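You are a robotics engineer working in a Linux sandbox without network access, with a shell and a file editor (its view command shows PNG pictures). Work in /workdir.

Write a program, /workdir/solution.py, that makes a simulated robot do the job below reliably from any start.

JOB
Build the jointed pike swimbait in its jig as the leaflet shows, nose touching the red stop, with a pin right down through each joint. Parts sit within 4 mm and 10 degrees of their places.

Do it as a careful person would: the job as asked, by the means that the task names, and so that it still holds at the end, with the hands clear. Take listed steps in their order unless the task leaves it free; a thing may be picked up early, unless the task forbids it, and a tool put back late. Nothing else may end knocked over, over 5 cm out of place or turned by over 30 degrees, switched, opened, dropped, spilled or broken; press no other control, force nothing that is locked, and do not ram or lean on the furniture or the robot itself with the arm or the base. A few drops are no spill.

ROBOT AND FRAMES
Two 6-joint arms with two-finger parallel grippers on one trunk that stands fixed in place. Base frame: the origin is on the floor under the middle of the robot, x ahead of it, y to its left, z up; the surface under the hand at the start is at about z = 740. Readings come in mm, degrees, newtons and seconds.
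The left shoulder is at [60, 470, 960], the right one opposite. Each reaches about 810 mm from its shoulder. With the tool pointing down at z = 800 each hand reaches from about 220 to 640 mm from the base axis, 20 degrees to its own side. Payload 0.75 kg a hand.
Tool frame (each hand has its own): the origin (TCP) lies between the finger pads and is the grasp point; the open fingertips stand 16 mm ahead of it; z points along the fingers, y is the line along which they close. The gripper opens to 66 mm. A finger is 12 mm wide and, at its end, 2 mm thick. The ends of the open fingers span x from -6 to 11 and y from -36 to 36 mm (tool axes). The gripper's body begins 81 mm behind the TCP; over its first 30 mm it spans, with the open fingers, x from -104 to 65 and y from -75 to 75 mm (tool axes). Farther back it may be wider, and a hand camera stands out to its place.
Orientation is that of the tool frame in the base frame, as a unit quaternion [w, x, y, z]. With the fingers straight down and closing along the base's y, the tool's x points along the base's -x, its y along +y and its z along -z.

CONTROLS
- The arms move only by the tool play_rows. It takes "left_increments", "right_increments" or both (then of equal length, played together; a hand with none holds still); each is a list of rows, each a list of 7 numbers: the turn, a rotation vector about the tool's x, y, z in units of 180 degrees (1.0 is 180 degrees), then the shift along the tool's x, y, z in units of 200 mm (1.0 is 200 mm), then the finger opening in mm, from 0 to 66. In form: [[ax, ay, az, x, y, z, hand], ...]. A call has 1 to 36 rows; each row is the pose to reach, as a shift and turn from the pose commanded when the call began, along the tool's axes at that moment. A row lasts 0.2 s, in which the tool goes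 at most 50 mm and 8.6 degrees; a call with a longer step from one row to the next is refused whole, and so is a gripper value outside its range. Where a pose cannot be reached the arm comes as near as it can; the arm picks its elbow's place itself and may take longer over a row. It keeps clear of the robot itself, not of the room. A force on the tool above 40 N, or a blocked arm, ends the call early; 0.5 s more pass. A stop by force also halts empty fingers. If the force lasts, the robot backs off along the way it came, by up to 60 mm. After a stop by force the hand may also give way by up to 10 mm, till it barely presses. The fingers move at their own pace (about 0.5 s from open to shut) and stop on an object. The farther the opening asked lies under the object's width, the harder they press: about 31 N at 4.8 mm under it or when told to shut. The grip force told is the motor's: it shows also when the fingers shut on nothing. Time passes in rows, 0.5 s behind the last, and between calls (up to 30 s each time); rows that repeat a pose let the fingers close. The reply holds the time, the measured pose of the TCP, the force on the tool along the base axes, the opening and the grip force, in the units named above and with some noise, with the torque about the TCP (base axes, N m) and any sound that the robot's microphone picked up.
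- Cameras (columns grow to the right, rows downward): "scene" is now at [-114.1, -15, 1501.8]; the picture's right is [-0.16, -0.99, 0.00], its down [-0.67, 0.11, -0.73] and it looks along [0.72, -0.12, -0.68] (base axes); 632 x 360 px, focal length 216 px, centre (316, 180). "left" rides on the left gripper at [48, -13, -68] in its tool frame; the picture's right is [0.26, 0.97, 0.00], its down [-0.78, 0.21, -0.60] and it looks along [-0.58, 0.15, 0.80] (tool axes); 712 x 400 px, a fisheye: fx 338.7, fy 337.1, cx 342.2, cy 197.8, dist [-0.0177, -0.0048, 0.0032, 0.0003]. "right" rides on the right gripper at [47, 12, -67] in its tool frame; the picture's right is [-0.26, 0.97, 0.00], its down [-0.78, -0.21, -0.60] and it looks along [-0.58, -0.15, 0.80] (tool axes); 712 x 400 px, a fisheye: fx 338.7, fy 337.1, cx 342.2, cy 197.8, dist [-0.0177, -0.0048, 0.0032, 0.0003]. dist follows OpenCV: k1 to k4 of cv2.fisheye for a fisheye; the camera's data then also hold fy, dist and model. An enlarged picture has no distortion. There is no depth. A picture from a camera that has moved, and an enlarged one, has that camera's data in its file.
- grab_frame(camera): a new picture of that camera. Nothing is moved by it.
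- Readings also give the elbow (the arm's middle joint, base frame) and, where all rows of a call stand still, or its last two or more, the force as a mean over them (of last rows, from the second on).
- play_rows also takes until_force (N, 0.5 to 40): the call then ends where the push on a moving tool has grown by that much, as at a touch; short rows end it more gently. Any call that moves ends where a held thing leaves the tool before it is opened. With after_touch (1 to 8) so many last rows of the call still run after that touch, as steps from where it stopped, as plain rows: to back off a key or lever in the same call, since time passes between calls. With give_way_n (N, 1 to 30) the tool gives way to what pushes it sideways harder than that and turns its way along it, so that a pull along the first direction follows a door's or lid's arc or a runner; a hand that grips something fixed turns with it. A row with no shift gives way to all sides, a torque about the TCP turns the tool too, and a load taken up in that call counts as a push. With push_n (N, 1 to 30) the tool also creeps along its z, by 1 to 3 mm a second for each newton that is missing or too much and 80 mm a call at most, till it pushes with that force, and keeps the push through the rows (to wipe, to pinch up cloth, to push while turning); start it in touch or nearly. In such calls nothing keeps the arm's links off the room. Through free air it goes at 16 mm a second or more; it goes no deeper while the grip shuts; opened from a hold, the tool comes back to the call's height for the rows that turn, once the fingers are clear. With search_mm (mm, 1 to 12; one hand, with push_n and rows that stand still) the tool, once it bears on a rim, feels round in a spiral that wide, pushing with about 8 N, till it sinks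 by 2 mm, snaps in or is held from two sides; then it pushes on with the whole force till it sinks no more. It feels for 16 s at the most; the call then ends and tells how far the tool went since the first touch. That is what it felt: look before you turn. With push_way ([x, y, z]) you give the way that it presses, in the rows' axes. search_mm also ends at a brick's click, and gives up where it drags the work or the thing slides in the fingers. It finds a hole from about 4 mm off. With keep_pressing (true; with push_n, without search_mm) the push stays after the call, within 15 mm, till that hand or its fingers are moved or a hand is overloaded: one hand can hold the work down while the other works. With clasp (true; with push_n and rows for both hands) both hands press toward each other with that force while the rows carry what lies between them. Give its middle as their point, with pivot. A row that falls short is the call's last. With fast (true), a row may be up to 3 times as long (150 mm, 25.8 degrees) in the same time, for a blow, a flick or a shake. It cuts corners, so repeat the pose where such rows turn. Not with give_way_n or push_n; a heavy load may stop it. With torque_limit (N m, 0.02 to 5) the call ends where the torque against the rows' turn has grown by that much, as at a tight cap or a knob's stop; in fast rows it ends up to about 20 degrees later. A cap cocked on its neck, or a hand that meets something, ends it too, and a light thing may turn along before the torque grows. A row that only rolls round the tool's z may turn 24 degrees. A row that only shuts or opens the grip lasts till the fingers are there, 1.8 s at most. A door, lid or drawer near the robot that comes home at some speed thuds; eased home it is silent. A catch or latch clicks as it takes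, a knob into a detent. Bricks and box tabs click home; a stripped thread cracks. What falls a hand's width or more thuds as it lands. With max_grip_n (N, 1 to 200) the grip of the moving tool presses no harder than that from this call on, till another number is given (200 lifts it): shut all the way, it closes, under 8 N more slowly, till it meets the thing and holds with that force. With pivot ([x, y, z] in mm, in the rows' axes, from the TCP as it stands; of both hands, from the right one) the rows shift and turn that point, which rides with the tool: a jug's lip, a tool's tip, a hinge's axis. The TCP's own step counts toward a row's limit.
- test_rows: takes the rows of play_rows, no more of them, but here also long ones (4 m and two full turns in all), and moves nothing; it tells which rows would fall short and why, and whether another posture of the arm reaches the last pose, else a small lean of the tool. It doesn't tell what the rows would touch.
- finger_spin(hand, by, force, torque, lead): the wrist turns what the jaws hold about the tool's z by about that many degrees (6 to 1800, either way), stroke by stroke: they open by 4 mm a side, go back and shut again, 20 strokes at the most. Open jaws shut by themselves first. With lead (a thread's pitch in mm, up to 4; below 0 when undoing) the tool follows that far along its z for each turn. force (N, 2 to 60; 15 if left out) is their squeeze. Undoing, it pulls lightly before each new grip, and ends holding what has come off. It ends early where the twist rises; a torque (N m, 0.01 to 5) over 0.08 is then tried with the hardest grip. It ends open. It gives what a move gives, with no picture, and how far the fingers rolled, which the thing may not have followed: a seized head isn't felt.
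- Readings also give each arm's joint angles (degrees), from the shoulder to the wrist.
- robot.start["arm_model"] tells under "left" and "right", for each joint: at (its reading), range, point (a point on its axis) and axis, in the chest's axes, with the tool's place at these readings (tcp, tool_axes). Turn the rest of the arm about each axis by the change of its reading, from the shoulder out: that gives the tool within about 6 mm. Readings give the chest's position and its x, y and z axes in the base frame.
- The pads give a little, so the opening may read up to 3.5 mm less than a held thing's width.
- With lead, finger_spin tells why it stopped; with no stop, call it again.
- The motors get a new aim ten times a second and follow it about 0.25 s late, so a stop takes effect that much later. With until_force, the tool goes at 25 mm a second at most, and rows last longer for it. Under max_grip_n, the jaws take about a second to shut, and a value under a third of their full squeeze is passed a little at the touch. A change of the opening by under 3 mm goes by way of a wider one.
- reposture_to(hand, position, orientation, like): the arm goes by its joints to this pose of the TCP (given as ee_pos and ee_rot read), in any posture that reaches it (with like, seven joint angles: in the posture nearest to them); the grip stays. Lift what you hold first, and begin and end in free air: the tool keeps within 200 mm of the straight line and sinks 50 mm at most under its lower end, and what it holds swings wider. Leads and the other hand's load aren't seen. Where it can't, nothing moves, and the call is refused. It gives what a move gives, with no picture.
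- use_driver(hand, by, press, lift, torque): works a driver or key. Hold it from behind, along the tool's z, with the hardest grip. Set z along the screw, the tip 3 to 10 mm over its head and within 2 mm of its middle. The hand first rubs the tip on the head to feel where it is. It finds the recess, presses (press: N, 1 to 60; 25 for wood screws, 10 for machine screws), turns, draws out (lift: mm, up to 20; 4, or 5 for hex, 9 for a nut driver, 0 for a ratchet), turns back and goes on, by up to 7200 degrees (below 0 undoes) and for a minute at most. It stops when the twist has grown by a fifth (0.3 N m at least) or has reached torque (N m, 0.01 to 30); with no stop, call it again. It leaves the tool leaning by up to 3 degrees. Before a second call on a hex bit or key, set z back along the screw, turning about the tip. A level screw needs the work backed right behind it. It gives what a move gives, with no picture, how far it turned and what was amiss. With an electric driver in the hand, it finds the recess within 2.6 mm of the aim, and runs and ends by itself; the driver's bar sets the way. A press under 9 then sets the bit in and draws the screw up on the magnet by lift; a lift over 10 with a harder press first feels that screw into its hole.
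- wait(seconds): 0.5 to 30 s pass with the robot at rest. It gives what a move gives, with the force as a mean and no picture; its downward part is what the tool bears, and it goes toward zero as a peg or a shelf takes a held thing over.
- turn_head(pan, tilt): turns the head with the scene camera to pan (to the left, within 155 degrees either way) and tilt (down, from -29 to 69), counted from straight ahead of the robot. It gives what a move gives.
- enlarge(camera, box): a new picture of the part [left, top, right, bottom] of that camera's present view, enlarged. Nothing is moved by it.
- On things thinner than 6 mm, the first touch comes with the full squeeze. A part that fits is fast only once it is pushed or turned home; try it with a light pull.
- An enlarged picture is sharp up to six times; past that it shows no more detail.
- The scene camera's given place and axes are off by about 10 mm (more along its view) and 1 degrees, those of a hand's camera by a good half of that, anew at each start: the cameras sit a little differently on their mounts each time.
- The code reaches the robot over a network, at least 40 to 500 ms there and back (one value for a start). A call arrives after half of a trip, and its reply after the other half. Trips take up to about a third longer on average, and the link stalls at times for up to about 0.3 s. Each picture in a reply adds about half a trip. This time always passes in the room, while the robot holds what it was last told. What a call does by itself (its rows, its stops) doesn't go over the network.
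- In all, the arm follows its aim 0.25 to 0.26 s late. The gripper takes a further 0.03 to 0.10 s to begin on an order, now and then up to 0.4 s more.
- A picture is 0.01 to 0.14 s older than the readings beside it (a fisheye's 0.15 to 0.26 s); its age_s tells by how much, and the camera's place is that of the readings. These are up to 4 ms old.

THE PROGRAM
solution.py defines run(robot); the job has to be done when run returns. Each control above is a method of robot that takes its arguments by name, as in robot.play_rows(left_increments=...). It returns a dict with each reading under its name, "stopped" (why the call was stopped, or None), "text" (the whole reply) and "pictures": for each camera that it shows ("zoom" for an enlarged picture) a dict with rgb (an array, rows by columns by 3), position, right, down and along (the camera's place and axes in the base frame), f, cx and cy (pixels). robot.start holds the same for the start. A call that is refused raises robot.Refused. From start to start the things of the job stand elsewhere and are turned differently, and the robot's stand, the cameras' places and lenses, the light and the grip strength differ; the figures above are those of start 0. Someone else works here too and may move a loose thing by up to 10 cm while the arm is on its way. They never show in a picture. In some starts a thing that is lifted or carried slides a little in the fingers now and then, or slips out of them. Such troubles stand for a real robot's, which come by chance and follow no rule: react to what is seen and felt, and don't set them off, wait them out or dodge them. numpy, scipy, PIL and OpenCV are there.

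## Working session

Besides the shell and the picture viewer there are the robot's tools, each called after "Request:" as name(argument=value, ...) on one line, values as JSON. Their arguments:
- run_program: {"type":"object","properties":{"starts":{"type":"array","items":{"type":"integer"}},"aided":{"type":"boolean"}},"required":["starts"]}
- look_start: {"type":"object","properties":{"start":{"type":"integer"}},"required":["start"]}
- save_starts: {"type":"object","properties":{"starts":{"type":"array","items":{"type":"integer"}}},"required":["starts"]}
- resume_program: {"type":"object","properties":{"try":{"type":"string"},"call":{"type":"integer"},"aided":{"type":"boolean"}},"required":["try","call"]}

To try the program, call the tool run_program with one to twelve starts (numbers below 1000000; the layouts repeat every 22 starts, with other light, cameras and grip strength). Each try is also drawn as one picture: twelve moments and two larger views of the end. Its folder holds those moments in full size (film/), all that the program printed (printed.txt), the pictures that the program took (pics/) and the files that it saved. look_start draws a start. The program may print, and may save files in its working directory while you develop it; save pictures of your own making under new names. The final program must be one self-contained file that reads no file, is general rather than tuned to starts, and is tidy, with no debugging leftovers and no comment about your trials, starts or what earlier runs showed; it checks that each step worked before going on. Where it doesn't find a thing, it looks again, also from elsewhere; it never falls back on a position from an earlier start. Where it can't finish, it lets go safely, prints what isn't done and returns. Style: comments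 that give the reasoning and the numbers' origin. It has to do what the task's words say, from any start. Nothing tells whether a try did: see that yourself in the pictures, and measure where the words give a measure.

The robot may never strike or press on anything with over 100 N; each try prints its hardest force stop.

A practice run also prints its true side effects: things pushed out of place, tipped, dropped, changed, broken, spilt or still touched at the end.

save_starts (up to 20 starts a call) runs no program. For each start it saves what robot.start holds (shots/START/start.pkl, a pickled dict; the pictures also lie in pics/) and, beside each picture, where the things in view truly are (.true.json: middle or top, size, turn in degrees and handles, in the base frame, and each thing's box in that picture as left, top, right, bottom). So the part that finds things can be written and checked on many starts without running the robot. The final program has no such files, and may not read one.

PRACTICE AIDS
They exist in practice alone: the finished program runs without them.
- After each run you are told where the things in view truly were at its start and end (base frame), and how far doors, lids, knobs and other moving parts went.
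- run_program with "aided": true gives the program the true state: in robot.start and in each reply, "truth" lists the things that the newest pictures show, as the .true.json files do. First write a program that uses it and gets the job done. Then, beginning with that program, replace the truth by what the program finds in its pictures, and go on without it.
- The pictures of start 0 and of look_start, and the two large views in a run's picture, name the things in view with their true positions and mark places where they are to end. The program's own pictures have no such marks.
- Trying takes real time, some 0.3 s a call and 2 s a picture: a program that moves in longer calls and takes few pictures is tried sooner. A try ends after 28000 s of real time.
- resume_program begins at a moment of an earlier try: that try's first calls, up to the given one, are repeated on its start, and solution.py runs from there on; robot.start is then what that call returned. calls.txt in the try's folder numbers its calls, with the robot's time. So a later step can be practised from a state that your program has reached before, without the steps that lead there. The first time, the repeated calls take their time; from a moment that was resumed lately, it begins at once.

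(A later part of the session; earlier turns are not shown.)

```bash
cd /workdir && cat src/c_parts.py src/d_vision.py
```

```text
# ---------------------------------------------------------------------------------------------
# The kit, measured in close pictures. Each part's x runs from nose to tail and its z upward.
# ---------------------------------------------------------------------------------------------

EYE_X = 5.3  # the hole in a tongue, from the tongue's tip
HOLE_X = {'head': 67.0, 'chest': 55.5, 'belly': 50.5}  # the pin's hole over a fork
SEAT_Z = 40.5  # the floor of the recess round that hole, on which the pin's head comes to rest
PIN_HEAD, PIN_LENGTH = 6.0, 40.0
DORSAL_SLOT_X, BEAD_SLOT_X = 28.3, 47.1


def oval(half_width, top, bottom, floor=0.0):
    """A segment's cross-section: a superellipse of power 2.7 with a flat underside."""
    u, v = circle(0, 0, 1, 48).T
    u, v = np.sign(u) * abs(u) ** (2 / 2.7), np.sign(v) * abs(v) ** (2 / 2.7)
    return np.c_[half_width * u, np.maximum((top + bottom + (top - bottom) * v) / 2, floor)]


def segment_shape(name, sections):
    shape, end = Shape(), sections[-1][0]
    shape.loft([ring(oval(*section), 0, x) for x, *section in sections])
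    if name != 'head':
        shape.box(0, 15, -5.2, 5.2, 13, 26.9)
        shape.cut(circle(EYE_X, 0, 2.65), 2, 12, 28)
    if name == 'tail':
        shape.cut(rectangle(DORSAL_SLOT_X - 7.7, DORSAL_SLOT_X + 7.7, -2.36, 2.36), 2, 26, 50)
        shape.cut(rectangle(BEAD_SLOT_X - 3.8, BEAD_SLOT_X + 3.8, -3.85, 3.85), 2, 11.3, 50)
        shape.cut(rectangle(BEAD_SLOT_X, end + 1, -1.78, 1.78), 2, 11.3, 50)
    else:
        shape.cut(rectangle(HOLE_X[name] - 5.8, end + 1, 12, 28), 1, -20, 20)
        shape.cut(circle(HOLE_X[name], 0, 4.15), 2, SEAT_Z, 50)
        shape.cut(circle(HOLE_X[name], 0, 2.05), 2, 3, SEAT_Z)
    return shape.done()


def rod(stations):
    return [ring(circle(0, 0, radius), 2, z) for z, radius in stations]


def pin_shape():
    """Its origin is on top of the head."""
    shape = Shape(0.7)
    shape.loft(rod([(-PIN_HEAD, 3.4), (0.5 - PIN_HEAD, 3.6), (-0.5, 3.6), (0, 3.4)]))
    shape.loft(rod([(-PIN_LENGTH, 0.8), (3 - PIN_LENGTH, 1.78), (-PIN_HEAD, 1.78)]), rims=(0,))
    return shape.done()


def tail_fin_shape():
    """Its origin is in the middle of the bead."""
    shape = Shape()
    shape.loft(rod([(-10.3, 1.75), (-9.85, 2.8), (-8.8, 3.25), (8.8, 3.25), (9.85, 2.8), (10.3, 1.75)]), rims=(1, 4))
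    shape.box(2, 10, -1.2, 1.2, -9, 9)
    shape.prism([[10, -8.4], [25.3, -10.5], [41.3, 0], [25.3, 10.5], [10, 8.4]], 1, -1.84, 1.84)
    lobe = np.array([[25.3, 0], [41.3, 0], [56.3, 17.6], [56.3, 19.8], [53.9, 22.1], [25.3, 10.5]])
    for side in (-1, 1):
        shape.prism(lobe * [1, side], 1, -1.84, 1.84)
    return shape.done()


def dorsal_fin_shape():
    """Its origin is where the tab meets the blade."""
    shape = Shape()
    shape.box(-7.3, 7.3, -1.6, 1.6, -13, 0)
    shape.prism([[-10.6, 0], [3.1, 16.6], [9.8, 20.4], [12.1, 19.4], [14.3, 11.4], [12.8, 0]], 1, -1.75, 1.75)
    return shape.done()


SHAPES = {
    'head': segment_shape('head', [(0, 4.15, 17.0, 9.95), (7.9, 8.05, 21.7, 4.6), (19.9, 10.35, 26.45, 0.4),
                                   (33.8, 12.4, 32.4, -2.5), (53.6, 13.65, 39.95, -2.2), (73.5, 14.05, 43.2, -2.1)]),
    'chest': segment_shape('chest', [(14.9, 14.0, 43.05, -2.2), (38, 13.9, 44.8, -2.6), (62, 14.0, 45.15, -2.2)]),
    'belly': segment_shape('belly', [(14.9, 14.0, 44.85, -2.4), (35, 13.5, 44.3, -2.4), (57, 12.6, 42.7, -2.4)]),
    'tail': segment_shape('tail', [(15, 12.5, 42.6, -2.3), (36, 10.8, 37.6, -2.3), (56, 8.0, 32.5, 4.5, 7.3)]),
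    'pin': pin_shape(),
    'tail fin': tail_fin_shape(),
    'dorsal fin': dorsal_fin_shape(),
}
SEGMENTS = ('head', 'chest', 'belly', 'tail')

# The bench is the board with all that is fixed to it. Its origin is on the floor of the jig's
# channel at the face of the red stop, its x runs along the channel and its y away from the robot.
TABLE_Z, BOARD_Z, CHANNEL_Z = 740.0, 751.0, 767.6
BOARD = (-213.0, 467.0, -75.4, 165.2)
RACK_HOLES = [(317.3 + 35 * n, 75.2) for n in range(3)]


def bench_shape():
    shape, foot = Shape(2.5), BOARD_Z - CHANNEL_Z
    shape.box(-13.8, 272, -35, 35, foot, 0)
    shape.box(-11.4, 0, -23.9, 23.9, 0, 21.6)
    for side in (-1, 1):
        rail = np.array([[14.9, 0], [24.3, 0], [24.3, 9], [16.8, 9], [14.9, 5.5]])
        shape.prism(rail * [side, 1], 0, 0, 237)
    shape.box(299.2, 405.4, 63.1, 87.4, foot, -1.1)  # the pins' rack
    shape.box(64.2, 85.1, 103.5, 127.5, foot, 4.6)  # the tail fin's holder
    shape.box(180.9, 213.1, 103.5, 127.5, foot, 0.7)  # the dorsal fin's holder
    shape.spacing = 8
    shape.box(*BOARD, foot - 1.5, foot)  # of the board, only the blue mat's edge shows well
    return shape.done()


def plain_box(*bounds):
    shape = Shape(1000)
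    shape.box(*bounds)
    return shape.done()


def finger_shape(side):
    """A finger in the tool's frame with the gripper shut; only the edges of its last 40 mm are used."""
    def section(z, x0, x1, inner, outer):
        return ring(rectangle(x0, x1, side * inner, side * outer), 2, z)

    shape, tip, root = Shape(), section(16, -2.4, 7.7, 0, 1), section(-25, -17.2, 15.5, 4.1, 20)
    shape.add_solid([tip, root])
    shape.add_solid([root, section(-32, -19.7, 22.5, 4.1, 23), section(-41, -22, 26.5, 4.1, 25),
                     section(-53, -23, 21.5, 5.1, 26)])
    shape.add_edge(tip)
    for a, b in zip(tip, root):
        shape.add_edge([a, b])
    shape.done()
    for x in (-7.2, 5.9):  # the rim of the opening in its inner face
        shape.add_edge([[1.2, side * 1.85, -2.4], [x, side * 4.1, -25]])
    return shape


BENCH = bench_shape()
FINGERS = {side: finger_shape(side) for side in (-1, 1)}


# ---------------------------------------------------------------------------------------------
# Vision: things and cameras are moved till the shapes' outlines lie on the pictures' edges.
# ---------------------------------------------------------------------------------------------


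def slack(place, angle, axes=np.eye(3)):
    """The covariance of a pose that may be off by so many mm and degrees (one number or three each)."""
    both = block_diag(axes, axes)
    return both @ np.diag(np.r_[np.ones(3) * place, np.radians(np.ones(3) * angle)] ** 2) @ both.T


class Thing:
    def __init__(self, shape, frame, doubt=slack(0.1, 0.1)):
        self.shape, self.pose, self.doubt = shape, frame, doubt
        self.pivot = shape.centre

    @property
    def centre(self):
        return carry(self.pose, self.pivot)

    def hides(self, points, eye):
        back = inverse(self.pose)
        return self.shape.hides(carry(back, points), carry(back, eye))

    def distance(self, points):
        return self.shape.distance(carry(inverse(self.pose), points))


class View:
    """A picture with its lens. The pose's axes are the picture's right, down and along."""

    def __init__(self, picture):
        self.rgb = np.asarray(picture['rgb'], np.uint8)
        self.size = np.array(self.rgb.shape[1::-1])
        self.focal = np.array([picture['f'], picture.get('fy') or picture['f']], float)
        self.middle = np.array([picture['cx'], picture['cy']], float) - 0.5
        self.bend = picture['dist'] if picture.get('model') == 'fisheye' else None
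        axes = np.array([picture['right'], picture['down'], picture['along']], float).T
        self.pose = pose(picture['position'], Rotation.from_matrix(axes).as_matrix())
        self.pivot, self.doubt = np.zeros(3), slack(10, 1)
        self.riders = []  # (shape, pose in the camera's frame) of what is fixed to the camera
        # In logarithms a shadow changes the brightness alone, and a colour cast shifts all alike.
        red, green, blue = np.log(self.rgb.astype(np.float32) + 10).transpose(2, 0, 1)
        self.pyramid = [np.dstack([0.25 * (red + green + blue), green - red, (red + green) / 2 - blue])]
        self.fields = {}

    @property
    def centre(self):
        return place_of(self.pose)

    def pixels(self, points):
        local = (points - self.centre) @ axes_of(self.pose)
        if self.bend is None:
            return self.focal * local[..., :2] / np.maximum(local[..., 2:], 1e-3) + self.middle
        off_axis = norm(local[..., :2])[..., None] + 1e-9
        angle = np.arctan2(off_axis, local[..., 2:])
        angle = angle * (1 + sum(k * angle ** (2 * i + 2) for i, k in enumerate(self.bend)))
        return self.focal * angle * local[..., :2] / off_axis + self.middle

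    def rays(self, pixels):
        flat = (np.asarray(pixels, float) - self.middle) / self.focal
        if self.bend is None:
            local = unit(np.concatenate([flat, np.ones_like(flat[..., :1])], -1))
        else:
            angle = bent = norm(flat)[..., None]
            for _ in range(5):
                angle = bent / (1 + sum(k * angle ** (2 * i + 2) for i, k in enumerate(self.bend)))
            local = np.concatenate([unit(flat) * np.sin(angle), np.cos(angle)], -1)
        return local @ axes_of(self.pose).T

    def on_level(self, pixels, height):
        rays = self.rays(pixels)
        return self.centre + rays * (height - self.centre[2]) / np.minimum(rays[..., 2:], -1e-3)

    def shows(self, points, border=3):
        pixels = self.pixels(points)
        return np.all((pixels > border) & (pixels < self.size - 1 - border), -1)

    def pixel_mm(self, point):
        return norm(point - self.centre) / self.focal[0]

    def box_round(self, point, width):
        """The part of this picture that shows a field so many mm wide round a point."""
        half = min(width / 2 / self.pixel_mm(point), self.size[1] / 2 - 1)
        middle = np.clip(self.pixels(point), half, self.size - half)
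        return [int(n) for n in (*(middle - half), *(middle + half))]

    def level(self, index):
        while len(self.pyramid) <= index:
            self.pyramid.append(cv2.pyrDown(self.pyramid[-1]))
        return self.pyramid[index]

    def field(self, index):
        """The edges as two channels, cos and sin of twice their angle, so that either sign counts."""
        if index not in self.fields:
            dx, dy = (cv2.Sobel(self.level(index), cv2.CV_32F, *order, scale=0.25) for order in ((1, 0), (0, 1)))
            xx, yy, xy = (dx * dx).sum(2), (dy * dy).sum(2), (dx * dy).sum(2)
            sharp = np.dstack([xx - yy, 2 * xy]) / (xx + yy + 0.15 ** 2)[..., None]
            self.fields[index] = cv2.GaussianBlur(sharp, (0, 0), 0.8)
        return self.fields[index]

    def unhidden(self, points, others):
        seen = self.shows(points)
        for other in [*others, *(Thing(shape, self.pose @ at) for shape, at in self.riders)]:
            if seen.any():
                seen[seen] = ~other.hides(points[seen], self.centre)
        return seen

    def outline(self, thing, others=()):
        """The thing's outline as far as this picture shows it: points and the ways across them."""
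        points, across = thing.shape.outline(carry(inverse(thing.pose), self.centre))
        points, across = carry(thing.pose, points), across @ axes_of(thing.pose).T
        seen = self.unhidden(points, [other for other in dict.fromkeys(others) if other is not thing])
        return points[seen], across[seen]

    def cover(self, thing):
        """The pixels that the thing's solids cover."""
        mask = np.zeros(self.size[::-1], np.uint8)
        pixels = np.clip(self.pixels(carry(thing.pose, thing.shape.corners)), -1e4, 1e4)
        return cv2.fillConvexPoly(mask, cv2.convexHull(np.int32(pixels.round())), 1) > 0

    def edges_near(self, points, across, index, count=8):
        """Looks across an outline in a picture halved index times. Gives the mm in a pixel at each
        point, and for each pixel up to count away where an edge peaks and how sure it is (0 to 1)."""
        middle = self.pixels(points)
        way = self.pixels(points + 0.1 * across) - middle
        pixel_mm = 0.1 * 2 ** index / norm(way)
        steps = np.arange(-count - 2, count + 3)
        line = middle[:, None] / 2 ** index + steps[:, None] * unit(way)[:, None]
        beside = unit(way)[:, None, ::-1] * [1, -1]
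        colours = sum(cv2.remap(self.level(index), np.float32(line + k * beside), None, cv2.INTER_LINEAR,
                                borderMode=cv2.BORDER_REPLICATE) for k in (-1, 0, 1)) / 3
        change = norm(colours[:, 2:] - colours[:, :-2])
        before, here, after = change[:, :-2], change[:, 1:-1], change[:, 2:]
        peak = (here >= before) & (here > after)
        offsets = steps[2:-2] + peak * 0.5 * (after - before) / (2 * here - before - after + 1e-9)
        # A step of 0.1 in the logarithm is a faint edge; grain stays well below that.
        return pixel_mm, offsets, peak * here ** 2 / (here ** 2 + 0.1 ** 2)

    def match(self, thing, others=(), within=0.35):
        """The share of the thing's visible outline that has an edge within so many mm, and its length."""
        points, across = self.outline(thing, others)
        if len(points) < 5:
            return 0.0, 0.0
        index = max(0, int(np.log2(within / self.pixel_mm(points.mean(0)) / 1.5)))
        pixel_mm, offsets, sure = self.edges_near(points, across, index, 5)
        width = np.maximum(within / pixel_mm, 0.8)[:, None]
        return (sure * np.exp(-0.5 * (offsets / width) ** 2)).max(1).mean(), len(points) * thing.shape.spacing


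def match(views, thing, others=()):
    """The share of the thing's outline that lies on edges, over all views."""
    shares, lengths = np.transpose([view.match(thing, others) for view in views])
    return shares @ lengths / (lengths.sum() + 5)


def beliefs(*items):
    return {item: (item.pose, item.doubt) for item in items}


def fit(views, things, free, reach, obstacles=()):
    """Moves some things and views so that the things' outlines lie on the edges of all views. free
    holds for each of them the pose and covariance believed so far; reach is the first error in mm."""
    slots = {item: slice(6 * i, 6 * i + 6) for i, item in enumerate(free)}
    stiffness = block_diag(*(np.linalg.inv(doubt) for _, doubt in free.values()))
    finest = min(view.pixel_mm(things[0].centre) for view in views)
    rounds = max(0, int(np.ceil(np.log2(reach / 4 / finest))))
    for halvings in [rounds, *range(rounds, -1, -1), 0]:
        parts = []
        for view, thing in itertools.product(views, things):
            points, across = view.outline(thing, [*things, *obstacles])
            if len(points) < 5:
                continue
            index = max(0, int(round(np.log2(finest * 2 ** halvings / view.pixel_mm(points.mean(0))))))
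            pixel_mm, offsets, sure = view.edges_near(points, across, index)
            rows = np.zeros((len(points), len(stiffness)))
            for item, sign in ((thing, 1), (view, -1)):
                if item in slots:
                    rows[:, slots[item]] = sign * np.c_[across, np.cross(points - item.centre, across)]
            # An edge is good to about a pixel and the shapes to 0.2 mm, and such errors run alike
            # along some 6 mm of outline.
            weights = min(1, thing.shape.spacing / 6) / (1 + (0.2 / pixel_mm) ** 2)
            parts.append((rows / pixel_mm[:, None], offsets, sure, weights))
        if not parts:
            return
        rows, offsets, sure, weights = map(np.concatenate, zip(*parts))
        moved = np.concatenate([twist_between(guess, item.pose, item.pivot) for item, (guess, _) in free.items()])
        step = np.zeros(len(moved))
        # Each point is drawn to the edges near it; the range narrows as the outline settles.
        for width in np.geomspace(3.5, 1.2, 10):
            pull = sure * np.exp(-0.5 * ((offsets - (rows @ step)[:, None]) / width) ** 2)
            total = pull.sum(1)
            aim = (pull * offsets).sum(1) / (total + 1e-9)
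            weighted = rows.T * (weights * total / (total + 0.3))
            doubt = np.linalg.inv(weighted @ rows + stiffness)
            step = doubt @ (weighted @ aim - stiffness @ moved)
        for item, slot in slots.items():
            item.pose, item.doubt = twisted(item.pose, step[slot], item.centre), doubt[slot, slot]


def slide(view, things, reach, obstacles=(), rolls=(0,), scales=(1,)):
    """Slides, rolls and scales the things' outline over the picture, up to reach mm. Gives the
    motion in the room, as a pose, that takes them to the best place, and its score."""
    points, across = map(np.vstack, zip(*(view.outline(t, [*things, *obstacles]) for t in things)))
    if len(points) < 5:
        return np.eye(4), 0.0
    centre = points.mean(0)
    grain = max(0.4, min(norm(points - centre).mean() / 30, reach / 8))
    index = max(0, int(round(np.log2(grain / view.pixel_mm(centre)))))
    margin = int(reach / view.pixel_mm(centre) / 2 ** index) + 1
    field, sight = view.field(index), unit(centre - view.centre)
    # Of two places that match alike, as along a rail, the nearer one wins.
    favour = 1 - 0.15 * np.add.outer(*[np.linspace(-1, 1, 2 * margin + 1) ** 2] * 2)
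    best = (-np.inf, None, None)
    for roll, scale in itertools.product(rolls, scales):
        motion = shifted(turned_about(np.eye(4), turn(sight, roll), centre), (centre - view.centre) * (1 / scale - 1))
        pixels = view.pixels(carry(motion, points))
        u, v = unit(view.pixels(carry(motion, points + 0.1 * across)) - pixels).T
        cells = np.round(pixels / 2 ** index).astype(int)
        low, high = cells.min(0), cells.max(0) + 1
        stamp = np.zeros((*(high - low)[::-1], 2), np.float32)
        np.add.at(stamp, tuple((cells - low).T[::-1]), np.c_[u * u - v * v, 2 * u * v])
        window = cv2.warpAffine(field, np.c_[np.eye(2), margin - low], tuple(int(n) for n in high - low + 2 * margin))
        _, score, _, at = cv2.minMaxLoc(cv2.matchTemplate(window, stamp, cv2.TM_CCORR) * favour)
        if score > best[0]:
            best = (score, motion, (np.array(at) - margin) * 2 ** index)
    score, motion, offset = best
    swing = spin(np.cross(sight, view.rays(view.pixels(centre) + offset)))
    return turned_about(motion, swing, view.centre), score / len(points)
```

```bash
cd /workdir && cat src/e_arm.py
```

```text
# ---------------------------------------------------------------------------------------------
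# The arms: their geometry, where they truly are, and how to bring soft joints to a pose.
# ---------------------------------------------------------------------------------------------

DOWN = np.diag([-1.0, 1.0, -1.0])
OPEN = 66.0

# The hand as balls [x, y, z, radius] in the tool's frame; a finger's y counts from its inner face.
FINGER_BALLS = np.array(
    [[x, y, z, radius] for z, xs, y, radius in (
        (15, (-1.7, 2.6, 7), 0.6, 1), (10, (-2.7, 2.6, 7), 2.2, 2), (4, (-4, 1.5, 7), 4, 3.2), (-4, (-5, 7), 6.4, 4.6),
        (-14, (-7, 7), 9.3, 6.5), (-26, (-9, 9), 13, 9), (-42, (-11, 15), 16, 12), (-62, (-10, 10), 16, 13))
     for x in xs])
BODY_BALLS = np.array(
    [[x, y, -91, 16] for x in (-7, 7) for y in (-60, -36, -12, 12, 36, 60)]  # the fingers' rail
    + [[50, y, -76, 17] for y in (-12, 12)]  # the camera
    + [[-78, y, -120, 27] for y in (-10, 10)] + [[-42, 0, -120, 20]]  # the mount on the other side
    + [[0, 0, -125, 33], [0, 0, -165, 40], [0, 0, -200, 45]], float)  # motor and wrist


class Trouble(Exception):
    """A step has not worked out; the message says what was seen."""


class Link:
    """Calls the robot and keeps its newest readings."""

    def __init__(self, robot):
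        self.robot, self.readings = robot, dict(robot.start)

    def call(self, control, **arguments):
        reply = getattr(self.robot, control)(**arguments)
        self.readings.update(reply)
        return reply

    def picture(self, camera, box=None):
        reply = self.call('enlarge', camera=camera, box=box) if box else self.call('grab_frame', camera=camera)
        return next(iter(reply['pictures'].values()))


class Arm:
    # Link lengths and joint ranges from robot.start['arm_model']; the upper arm has a kink at its end.
    UPPER, FORE, HAND, KINK = 305.9, 299.6, 199.7, 11.31
    FLANGE = turn(Y, -90) @ DOWN
    # The elbow is kept from straightening and the wrist from passing through its straight posture.
    LOWEST = np.array([-175, -104, 24, -150, 8, -175])
    HIGHEST = np.array([175, 70, 178, 150, 126, 175])
    # What makes the hand lie off its reading: offsets of the six joints, a shift of the shoulder
    # against the frame that the scene camera set up, a turn of the hand, and a rest that holds nearby.
    NEARBY = slack(1.5, 0.35)
    FIRST_DOUBT = block_diag(np.diag(np.radians([1.5, 1, 1, 2.5, 2.5, 2.5]) ** 2), slack([20, 20, 6], 0.7), NEARBY)

    def __init__(self, link, side):
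        self.link, self.side = link, side
        self.outward = 1 if side == 'left' else -1
        self.shoulder = np.array([60, 470 * self.outward, 960.0])
        self.command, self.opening = self.reading, OPEN
        self.errors, self.doubt = np.zeros(18), self.FIRST_DOUBT
        self.last_fix = self.joints(self.reading)
        # Friction: by how many degrees a joint's command leads it when it has moved up or down.
        self.leads = {1: np.array([0.27, 0.3, 0.7, 0.3, 0.3, 0.3]), -1: np.array([-0.25, -1.5, -0.3, -0.3, -0.3, -0.3])}
        self.lens = View(link.robot.start['pictures'][side])
        self.mount = inverse(self.reading) @ self.lens.pose
        self.held, self.grip = None, None  # the thing in the fingers, and its pose in the tool's frame

    # ----- geometry

    def chain(self, angles):
        """For joint angles: a point on each joint's axis, the axes, and the tool's pose."""
        base = turn(Z, angles[..., 0])
        upper = base @ turn(Y, angles[..., 1] + self.KINK - 90)
        fore = base @ turn(Y, angles[..., 1] + angles[..., 2] - 90)
        rolled = fore @ turn(X, angles[..., 3])
        bent = rolled @ turn(Y, angles[..., 4])
        tool = bent @ turn(X, angles[..., 5]) @ self.FLANGE
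        elbow = self.shoulder + self.UPPER * upper[..., 0]
        wrist = elbow + self.FORE * fore[..., 0]
        points = np.stack(np.broadcast_arrays(self.shoulder, self.shoulder, elbow, wrist, wrist, wrist), -2)
        axes = np.stack([base[..., 2], base[..., 1], base[..., 1], fore[..., 0], rolled[..., 1], bent[..., 0]], -2)
        return points, axes, pose(wrist + self.HAND * tool[..., 2], tool)

    def joints(self, tool):
        """The joint angles for a pose; if it is too far, the elbow comes out straight."""
        wrist = place_of(tool) - self.HAND * tool[..., :3, 2] - self.shoulder
        reach = np.clip(norm(wrist), 60, self.UPPER + self.FORE - 0.01)
        heading = np.degrees(np.arctan2(wrist[..., 1], wrist[..., 0]))
        rise = np.degrees(np.arcsin(unit(wrist)[..., 2])
                          + np.arccos((self.UPPER ** 2 + reach ** 2 - self.FORE ** 2) / (2 * self.UPPER * reach)))
        bend = np.degrees(np.arccos((reach ** 2 - self.UPPER ** 2 - self.FORE ** 2) / (2 * self.UPPER * self.FORE)))
        rest = turn(Y, rise - bend) @ turn(Z, -heading) @ axes_of(tool) @ self.FLANGE.T
        hand = np.degrees([np.arctan2(rest[..., 1, 0], -rest[..., 2, 0]), np.arccos(np.clip(rest[..., 0, 0], -1, 1)),
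                           np.arctan2(rest[..., 0, 1], rest[..., 0, 2])])
        return np.stack([heading, 90 - self.KINK - rise, bend + self.KINK, *hand], -1)

    def freedom(self, angles):
        """The degrees that are left to the nearest end of a joint's range."""
        return np.minimum(angles - self.LOWEST, self.HIGHEST - angles).min(-1)

    def balls(self, tool, opening):
        """The centres and radii of balls that fill the hand at a pose or at a stack of poses."""
        fingers = [(FINGER_BALLS + [0, opening / 2, 0, 0]) * [1, side, 1, 1] for side in (-1, 1)]
        hand = np.vstack([*fingers, BODY_BALLS])
        return carry(tool, hand[:, :3]), hand[:, 3]

    def forearm(self, tool):
        points = self.chain(self.joints(tool))[0]
        elbow, wrist = points[..., 2:3, :], points[..., 3:4, :]
        return wrist + np.linspace(0.15, 1, 6)[:, None] * (elbow - wrist), np.full(6, 45.0)

    # ----- where the hand truly is

    @property
    def reading(self):
        w, x, y, z = self.link.readings[self.side + '_ee_rot']
        return pose(self.link.readings[self.side + '_ee_pos'], Rotation.from_quat([x, y, z, w]).as_matrix())

    @property
    def width(self):
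        return self.link.readings[self.side + '_width']

    @property
    def tool(self):
        return self.truth_of(self.reading)

    def effect(self, angles):
        """The tool's twist for each of the 18 errors, and the share of the nearby one that holds here."""
        points, axes, tool = self.chain(angles)
        effect = np.zeros(angles.shape[:-1] + (6, 18))
        effect[..., :6] = np.swapaxes(np.concatenate([np.cross(axes, place_of(tool)[..., None, :] - points), axes], -1), -1, -2)
        effect[..., :3, 6:9], effect[..., 3:, 9:12], effect[..., 12:] = np.eye(3), axes_of(tool), np.eye(6)
        share = np.exp(-norm((angles - self.last_fix) / [30, 40, 60, 60, 60, 120]))
        return effect, np.where(np.arange(18) < 12, 1, share[..., None])

    def offset(self, reading):
        effect, kept = self.effect(self.joints(reading))
        return (effect @ (kept * self.errors)[..., None])[..., 0]

    def truth_of(self, reading):
        return twisted(reading, self.offset(reading), place_of(reading))

    def reading_for(self, tool, rounds=4):
        reading = tool
        for _ in range(rounds):
            reading = twisted(tool, -self.offset(reading), place_of(tool))
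        return reading

    def expected(self):
        """The errors and their covariance as they hold here, and how they move the camera."""
        effect, kept = self.effect(self.joints(self.reading))
        doubt = self.doubt * np.outer(kept, kept)
        doubt[12:, 12:] += (1 - kept[-1] ** 2) * self.NEARBY + slack(0.3, 0.1)
        lever = axes_of(self.tool) @ place_of(self.mount)
        effect[:3] += np.cross(effect[3:].T, lever).T
        return kept * self.errors, doubt, effect

    def learn(self, view):
        """Kalman step: takes over where a fit has found the camera, for a view just taken."""
        errors, doubt, effect = self.expected()
        before = effect @ doubt @ effect.T
        gain = doubt @ effect.T @ np.linalg.inv(before)
        self.errors = errors + gain @ twist_between(self.tool @ self.mount, view.pose)
        self.doubt = doubt - gain @ (before - view.doubt) @ gain.T
        self.last_fix = self.joints(self.reading)
        self.follow()

    def follow(self):
        if self.held:
            self.held.pose = self.tool @ self.grip

    # ----- the camera

    def fingers(self, tool):
        return [Thing(shape, tool @ pose([0, side * self.width / 2, 0])) for side, shape in FINGERS.items()]

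    def look(self, point=None, width=None):
        """A new picture, if a point is given of a field so many mm wide round it."""
        self.lens.pose = self.tool @ self.mount
        view = View(self.link.picture(self.side, None if point is None else self.lens.box_round(point, width)))
        _, doubt, effect = self.expected()
        view.pose, view.doubt = self.tool @ self.mount, effect @ doubt @ effect.T
        view.riders = [(finger.shape, finger.pose) for finger in self.fingers(inverse(self.mount))]
        self.follow()
        return view

    def find_mount(self, view):
        """The camera sits some mm off its given place. The open fingers in its picture tell where."""
        given, fingers, tips = self.mount, self.fingers(np.eye(4)), np.array([2.5, 0, 8])
        view.riders, tries = [], []
        for back in (-12, -6, 0, 6, 12):
            view.pose = shifted(given, back * unit(place_of(given)))
            for _ in range(2):
                view.pose = shifted(view.pose, tips - carry(slide(view, fingers, 15)[0], tips))
            fit([view], fingers, {view: (given, slack(6, 0.4))}, 4)
            tries.append((min(view.match(finger)[0] for finger in fingers), view.pose))
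        score, mount = max(tries, key=lambda found: found[0])
        if score > 0.5:
            self.mount = mount
        return score > 0.5

    # ----- moving

    def play(self, commands, hold=1, **options):
        """Plays commanded poses, with steps put in where a row would be too long."""
        steps = []
        for goal in commands:
            last = steps[-1] if steps else self.command
            count = int(max(norm(place_of(goal) - place_of(last)) / 45, angle_between(goal, last) / 8)) + 1
            steps.extend(between(last, goal, np.arange(1, count + 1) / count))
        steps += steps[-1:] * hold
        while steps:
            # A row's turn is counted from the call's start and must stay under half a turn.
            batch = list(itertools.takewhile(lambda step: angle_between(step, self.command) < 160, steps[:36]))
            relative = inverse(self.command) @ np.array(batch)
            rows = np.c_[rotation_vector(relative) / np.pi, place_of(relative) / 200, np.full(len(batch), self.opening)]
            reply = self.link.call('play_rows', **{self.side + '_increments': rows.tolist()}, **options)
            self.command, steps = batch[-1], steps[len(batch):]
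            self.follow()
            if reply['stopped'] or 'out of reach' in reply['text']:
                self.command = self.reading
                raise Trouble(f"the {self.side} arm was stopped ({reply['stopped'] or 'out of reach'})")

    def lead(self, change):
        """What to add to the joints' commands while they turn by change; at rest, the middle of the play."""
        share = np.clip(change / 0.1, -1, 1)
        return (1 + share) / 2 * self.leads[1] + (1 - share) / 2 * self.leads[-1]

    def commands_for(self, angles, start):
        """Commands that make the joints pass through the rows of angles in spite of their friction."""
        led = angles + self.lead(np.diff(angles, axis=0, prepend=[start]))
        return self.chain(np.clip(led, self.LOWEST - 6, self.HIGHEST - 0.3))[2]

    def note_leads(self, change):
        """Learns the leads from how far the joints that have just turned freely stayed behind."""
        behind = self.joints(self.command) - self.joints(self.reading)
        for way, leads in self.leads.items():
            turned = (way * change > 0.25) & (abs(behind - leads) < 1.2)
            leads[turned] += 0.6 * (behind - leads)[turned]

    def sweep(self, angles):
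        """Moves through rows of joint angles in free air."""
        start = self.joints(self.reading)
        self.play(self.commands_for(angles, start), hold=2)
        self.note_leads(angles[-1] - np.vstack([start, angles])[-2])

    def glide(self, goal, step=4.0, **options):
        """Moves the tool straight to a true pose near by, perhaps in touch with something."""
        start, goal = self.reading, self.reading_for(goal)
        count = int(max(norm(place_of(goal) - place_of(start)) / step, angle_between(start, goal) / 3)) + 1
        angles, first = self.joints(between(start, goal, np.arange(1, count + 1) / count)), self.joints(start)
        lead = self.lead(angles[-1] - first)
        self.play(self.chain(np.clip(np.vstack([first, angles]) + lead, self.LOWEST - 6, self.HIGHEST - 0.3))[2], **options)

    def push(self, way, step=2.0):
        """Shifts the command. After settle, a push downward finds all joints' play taken up already."""
        count = int(norm(way) / step) + 1
        self.play(shifted(self.command, np.outer(np.arange(1, count + 1) / count, way)))

    def run_in(self, goal, sideways=6.0):
        """The way back along which settle comes in, which sets shoulder and elbow turning one way."""
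        outward = unit((place_of(goal) - self.HAND * goal[:3, 2] - self.shoulder) * [1, 1, 0])
        return 22 * Z - sideways * (0.8 * outward + self.outward * np.cross(Z, outward))

    def settle(self, goal, within=0.3, sideways=6.0):
        """Brings the tool to a true pose from above. The joints stick by the same amounts each time
        that they come the same way, so the miss of one try is taken off the next."""
        wanted, back = self.reading_for(goal), self.run_in(goal, sideways)
        angles = self.joints(wanted)
        aim = self.commands_for(angles[None], self.joints(shifted(wanted, back)))[0]
        for _ in range(5):
            way = [back * Z, back, back, back * [0.6, 0.6, 0.7], back * [0.25, 0.25, 0.4], 4 * Z, 1.5 * Z, 0 * Z]
            self.play(shifted(aim, np.array(way)))
            miss = twist_between(self.reading, wanted)
            askew = np.degrees(norm(miss[3:])) > 0.2 + within
            if norm(miss[:2]) < within and abs(miss[2]) < 2 * within and not askew:
                break
            aim = twisted(aim, miss * np.repeat([1, askew], 3), place_of(aim))

    def set_fingers(self, opening, force=200):
        self.opening = float(np.clip(opening, 0, OPEN))
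        self.play([self.command], hold=2, max_grip_n=force)
```

```bash
cd /workdir && cat dev/x2.py; cat dev/x1.py; cat dev/build.py; cat dev/lib.py; cat dev/plot.py; cat dev/load.py; cat tr.py; ls runs; ls shots | head -30; ls shots/0 shots/0/pics
```

```text
import pickle
np.set_printoptions(precision=2, suppress=True, linewidth=200)
def run(robot):
    link=Link(robot); L,R=Arm(link,'left'),Arm(link,'right')
    def go(a,T):
        q0,q1=a.joints(a.reading),a.joints(T); a.sweep(q0+np.linspace(0,1,16)[1:,None]*(q1-q0))
    a=L; T=pose([485,80,870],turn(Z,-90)@turn(Y,-20)@DOWN)
    go(R,pose([380,-520,1000],DOWN)); go(a,T)
    q0=a.joints(T); q=q0.copy(); D=[]
    def step(tag,kick=0,hold=2):
        C=a.chain(q)[2]
        rows=[C@pose(axes=turn(Z,kick))] if kick else []
        a.play(rows+[C],hold=hold)
        r=link.readings; p,ax,tool=a.chain(a.joints(a.reading))
        J=np.concatenate([np.cross(ax,place_of(tool)-p)/1000,ax],-1)
        D.append((tag,q-q0,a.joints(a.reading)-q0,np.delete(r['left_joint angles'],2)*[-1,1,1,-1,1,-1]-q0,J@np.r_[r['left_wrist_force'],r['left_torque']],r['time']))
    for tag,j,kick in (('q6',5,0),('q5',4,0),('q5 kick',4,3),('q3',2,0),('q3 kick',2,3),('q1',0,0),('q1 kick',0,3)):
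        for d,n in ((0.1,12),(-0.1,18),(0.3,2)):
            for k in range(n):
                q[j]+=d; step(tag,kick)
    pickle.dump(D,open('data.pkl','wb'))
np.set_printoptions(precision=2, suppress=True, linewidth=200)
def run(robot):
    link=Link(robot); L,R=Arm(link,'left'),Arm(link,'right')
    for a in (L,R): print(a.find_mount(a.lens), place_of(a.mount))
    op=Arm.play
    def play(self,*a,**k):
        op(self,*a,**k); print('   t',link.readings['time'],'miss',twist_between(self.goal,self.reading)*[1,1,1,57,57,57], 'F',link.readings[self.side+'_wrist_force'])
    Arm.play=play
    def go(a,T):
        a.goal=T
        q0,q1=a.joints(a.reading),a.joints(T); a.sweep(q0+np.linspace(0,1,16)[1:,None]*(q1-q0))
    for a,o,T in ((R,L,pose([485,60,880],turn(Z,50)@turn(Y,-45)@DOWN)),(L,R,pose([485,80,870],turn(Z,-90)@turn(Y,-20)@DOWN)),(L,R,pose([580,70,870],turn(Z,-85)@turn(Y,-50)@turn(Z,180)@DOWN)),(R,L,pose([550,-170,870],turn(Z,30)@turn(Y,-45)@DOWN))):
        go(o,pose([380,520*o.outward,1000],DOWN))
        print('pose',a.joints(T)); go(a,shifted(T,30*Z))
        print('settle'); a.goal=T; a.settle(T)
        print('push')
        for k in range(1,5):
            a.goal=shifted(T,-3*k*Z); a.push(-3*Z)
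        T2=shifted(T,[0.7,-0.6,0]); print('settle'); a.goal=T2; a.settle(T2)
        print('glide up'); 
        for k in (5,10,25):
            a.goal=shifted(T2,k*Z); a.glide(a.goal)
        print('settle'); a.goal=T; a.settle(T)
        print('glide y')
        for k in (4,8,12,16):
            a.goal=shifted(T,k*Y); a.glide(a.goal,2)
        print(a.leads)
import glob,sys
s=''.join(open(f).read() for f in sorted(glob.glob('/workdir/src/[a-z]_*.py')))
for extra in sys.argv[1:]:
    s+='\n\n'+(open('/workdir/dev/'+extra).read() if extra.endswith('.py') else extra+'\n')
open('/workdir/solution.py','w').write(s)
compile(s,'solution.py','exec')
print(len(s.splitlines()),'lines')
import sys, pickle, json, time, os
sys.path.insert(0, '/workdir/dev')
from load import pics, mont
import glob
for f in sorted(glob.glob('/workdir/src/[a-d]_*.py')):
    exec(compile(open(f).read(), f, 'exec'))
exec(open('/workdir/dev/shapes_p.py').read())
np.set_printoptions(precision=2, suppress=True, linewidth=200)
def overlay(view, things, obstacles=(), crop=None, scale=1, margin=25):
    pts = [view.pixels(view.outline(t, [*things, *obstacles])[0]) for t in things]
    im = view.rgb
    lo = np.zeros(2, int)
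    if crop:
        a = np.vstack(pts if crop is True else pts[:crop])
        if len(a) > 3:
            c = (a.min(0)+a.max(0))/2; r = (a.max(0)-a.min(0)).max()/2+margin
            lo = (c-r).astype(int); n = int(2*r)
            im = cv2.warpAffine(im, np.c_[np.eye(2), -lo], (n, n)); scale = 712/n
    im = cv2.resize(im, None, fx=scale, fy=scale, interpolation=cv2.INTER_CUBIC)
    for k, p in enumerate(pts):
        for u, v in (p-lo+0.5)*scale-0.5:
            cv2.circle(im, (int(u*8), int(v*8)), 10, [(255, 0, 255), (0, 255, 255), (255, 255, 0), (255, 0, 0), (0, 255, 0), (255,128,0)][k % 6], -1, cv2.LINE_AA, 3)
    return im
def fingers_simple(view, pic, h):
    from scipy.spatial.transform import Rotation as Rot
    q = pic['last'][h+'_ee_rot']; T = pose(pic['last'][h+'_ee_pos'], Rot.from_quat([q[1], q[2], q[3], q[0]]).as_matrix())
    return T
def fit_shape(build, p, keys, views, things_of, free_of, rounds=3, prior=1.0, index=1, width=1.5, verbose=True):
    """views: list; things_of(view)-> thing whose shape is replaced; alternates with linearised joint solve"""
    from scipy.spatial import cKDTree
    p0 = dict(p)
    for it in range(rounds):
        cache = {}
        def built(v):
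            key = getattr(v, 'key', None)
            if key not in cache:
                bb = build if key is None else (lambda q: build(q, key))
                cache[key] = bb(p), [bb(dict(p, **{k: p[k]+0.1})) for k in keys]
            return cache[key]
        N = len(keys); H = np.zeros((N, N)); g = np.zeros(N); tot = 0; n = 0
        for v in views:
            t, obst = things_of(v); shape, shapes = built(v); t.shape = shape
            if hasattr(v, 'given'): v.pose = pose(v.centre, v.given[:3, :3])
            fit([v], [t], free_of(v), 0.6 if not hasattr(v, 'given') else 2, obst)
            pts, ac = v.outline(t, obst)
            mm, off, sure = v.edges_near(pts, ac, index)
            pull = sure*np.exp(-0.5*(off/width)**2); total = pull.sum(1); aim = (pull*off).sum(1)/(total+1e-9)*mm
            w = total/(total+0.3)/(mm*2)**2
            J = np.zeros((len(pts), N)); sight = unit(pts-v.centre); along = np.cross(sight, ac)
            for j, s2 in enumerate(shapes):
                p2, a2 = s2.outline(carry(inverse(t.pose), v.centre)); p2 = carry(t.pose, p2); a2 = a2 @ t.pose[:3, :3].T
                d, i = cKDTree(p2).query(pts, k=4)
                cs = abs((a2[i]*ac[:, None]).sum(-1))
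                b = np.argmin(d+5*(1-cs), 1); r = np.arange(len(pts)); i = i[r, b]; d = d[r, b]
                m = a2[i]*np.sign((a2[i]*ac).sum(1))[:, None]+ac
                dd = ((p2[i]-pts)*unit(m)).sum(1)/0.1
                J[:, j] = np.where((d < 0.8*shape.spacing+0.3) & (abs(dd) < 3), dd, 0)
            A = np.c_[ac, np.cross(pts-t.centre, ac)]
            ga = 0; sl = slack(20, 5)
            if hasattr(v, 'given'):
                A = -np.c_[ac, np.cross(pts-v.centre, ac)]; sl = v.slack
                ga = -np.r_[v.centre-v.given[:3, 3], rotation_vector(v.pose@inverse(v.given))]/sl**2
            Haa = (A.T*w) @ A + np.diag(1/sl**2); Haj = (A.T*w) @ J
            K = np.linalg.solve(Haa, Haj)
            H += (J.T*w) @ J - Haj.T @ K; g += (J.T*w) @ aim - K.T @ ((A.T*w) @ aim + ga)
            tot += v.match(t, obst)[0]; n += 1
        cur = np.array([p[k]-p0[k] for k in keys])
        Hs = H+np.eye(N)/prior**2
        d = np.linalg.solve(Hs, g-cur/prior**2)
        d = np.clip(d*1.3, -1, 1)
        for k, x in zip(keys, d): p[k] += x
        if verbose: print('round', it, 'match %.3f' % (tot/n), 'step %.2f' % abs(d).max(), flush=True)
    sd = np.sqrt(np.diag(np.linalg.inv(Hs)))
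    print({k: (round(float(p[k]), 2), round(float(s), 2)) for k, s in zip(keys, sd)})
    return p
def load_params():
    return json.load(open('/workdir/dev/params.json')) if os.path.exists('/workdir/dev/params.json') else {}
def save_params(name, p):
    a = load_params(); a[name] = {k: round(float(v), 3) for k, v in p.items()}; json.dump(a, open('/workdir/dev/params.json', 'w'), indent=0)

def read_pose(r, h):
    q = r[h+'_ee_rot']; return pose(r[h+'_ee_pos'], Rotation.from_quat([q[1], q[2], q[3], q[0]]).as_matrix())
import numpy as np, cv2
COL=[(255,0,0),(0,140,0),(0,0,255),(200,120,0),(160,0,160),(0,160,160),(0,0,0)]
def panel(series,title='',W=310,H=240,lines=True):
    im=np.full((H,W,3),255,np.uint8)
    X=np.concatenate([s[0] for s in series]);Y=np.concatenate([s[1] for s in series])
    x0,x1,y0,y1=X.min(),X.max()+1e-9,Y.min(),Y.max()+1e-9
    f=lambda x,y:(int(15+(x-x0)/(x1-x0)*(W-30)),int(H-15-(y-y0)/(y1-y0)*(H-35)))
    if y0<0<y1: cv2.line(im,f(x0,0),f(x1,0),(200,200,200))
    if x0<0<x1: cv2.line(im,f(0,y0),f(0,y1),(200,200,200))
    for k,(x,y) in enumerate(series):
        pts=[f(a,b) for a,b in zip(x,y)]
        for i,p in enumerate(pts):
            cv2.circle(im,p,2,COL[k%7],-1)
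            if i and lines: cv2.line(im,pts[i-1],p,COL[k%7],1,cv2.LINE_AA)
    cv2.putText(im,f'{title} x[{x0:.2f},{x1:.2f}] y[{y0:.2f},{y1:.2f}]',(2,12),0,0.38,(0,0,0))
    return im
def grid(ims,cols,out='/workdir/pics/m.png'):
    while len(ims)%cols: ims.append(np.full_like(ims[0],255))
    cv2.imwrite(out,np.vstack([np.hstack(ims[i:i+cols]) for i in range(0,len(ims),cols)])[:,:,::-1])
import pickle,sys
import numpy as np, cv2
def pics(run):
    L=pickle.load(open(f'/workdir/runs/{run}/log.pkl','rb'))
    out=[]
    for i,(n,tag,kw,e,cmd,last) in enumerate(L):
        for c,p in (e.get('pictures') or {}).items():
            p=dict(p); p['tag']=tag; p['kind']=c; p['cam']=kw.get('camera'); p['last']=last; p['i']=i; p['truth']=e.get('truth'); p['cmd']=cmd
            out.append(p)
    return out
def mont(ims,cols=4,size=460,out='/workdir/pics/m.png',labels=None):
    ims=[cv2.resize(np.ascontiguousarray(im),(size,int(size*im.shape[0]/im.shape[1])),interpolation=cv2.INTER_AREA if size<im.shape[1] else cv2.INTER_CUBIC) for im in ims]
    H=max(im.shape[0] for im in ims)
    m=np.zeros((H*((len(ims)+cols-1)//cols),size*cols,3),np.uint8)
    for i,im in enumerate(ims):
        cv2.putText(im,str(labels[i] if labels else i),(3,14),0,0.5,(255,0,255),1)
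        m[(i//cols)*H:(i//cols)*H+im.shape[0],(i%cols)*size:(i%cols+1)*size]=im
    cv2.imwrite(out,m[:,:,::-1])
import json,glob,pickle
for s in range(20):
    th={}
    for c in ['scene','left','right']:
        d=json.load(open(f'shots/{s}/pics/000_{c}.true.json'))
        for t in d['things']:
            th[(t['name'],tuple(t['centre']))]=t
    st=pickle.load(open(f'shots/{s}/start.pkl','rb'))
    print('start',s,st['left_ee_pos'],st['right_ee_pos'],st['head pan, tilt'],st['chest position'], st['pictures']['scene']['position'])
    for k,t in sorted(th.items()):
        print('   ',t['name'],t['centre'],t.get('size'),t.get('yaw'),t.get('tilt'),t.get('foot_top_z'))
002_start0
003_start0
004_start0
005_start0
006_start0
007_start0
007_start1
007_start2
008_start0
008_start1
008_start2
009_start1
010_start0
011_start0
0
1
10
11
12
13
14
15
16
17
18
19
2
3
4
5
6
7
8
9
shots/0:
pics
start.pkl

shots/0/pics:
000_left.json
000_left.png
000_left.true.json
000_right.json
000_right.png
000_right.true.json
000_scene.json
000_scene.png
000_scene.true.json
```

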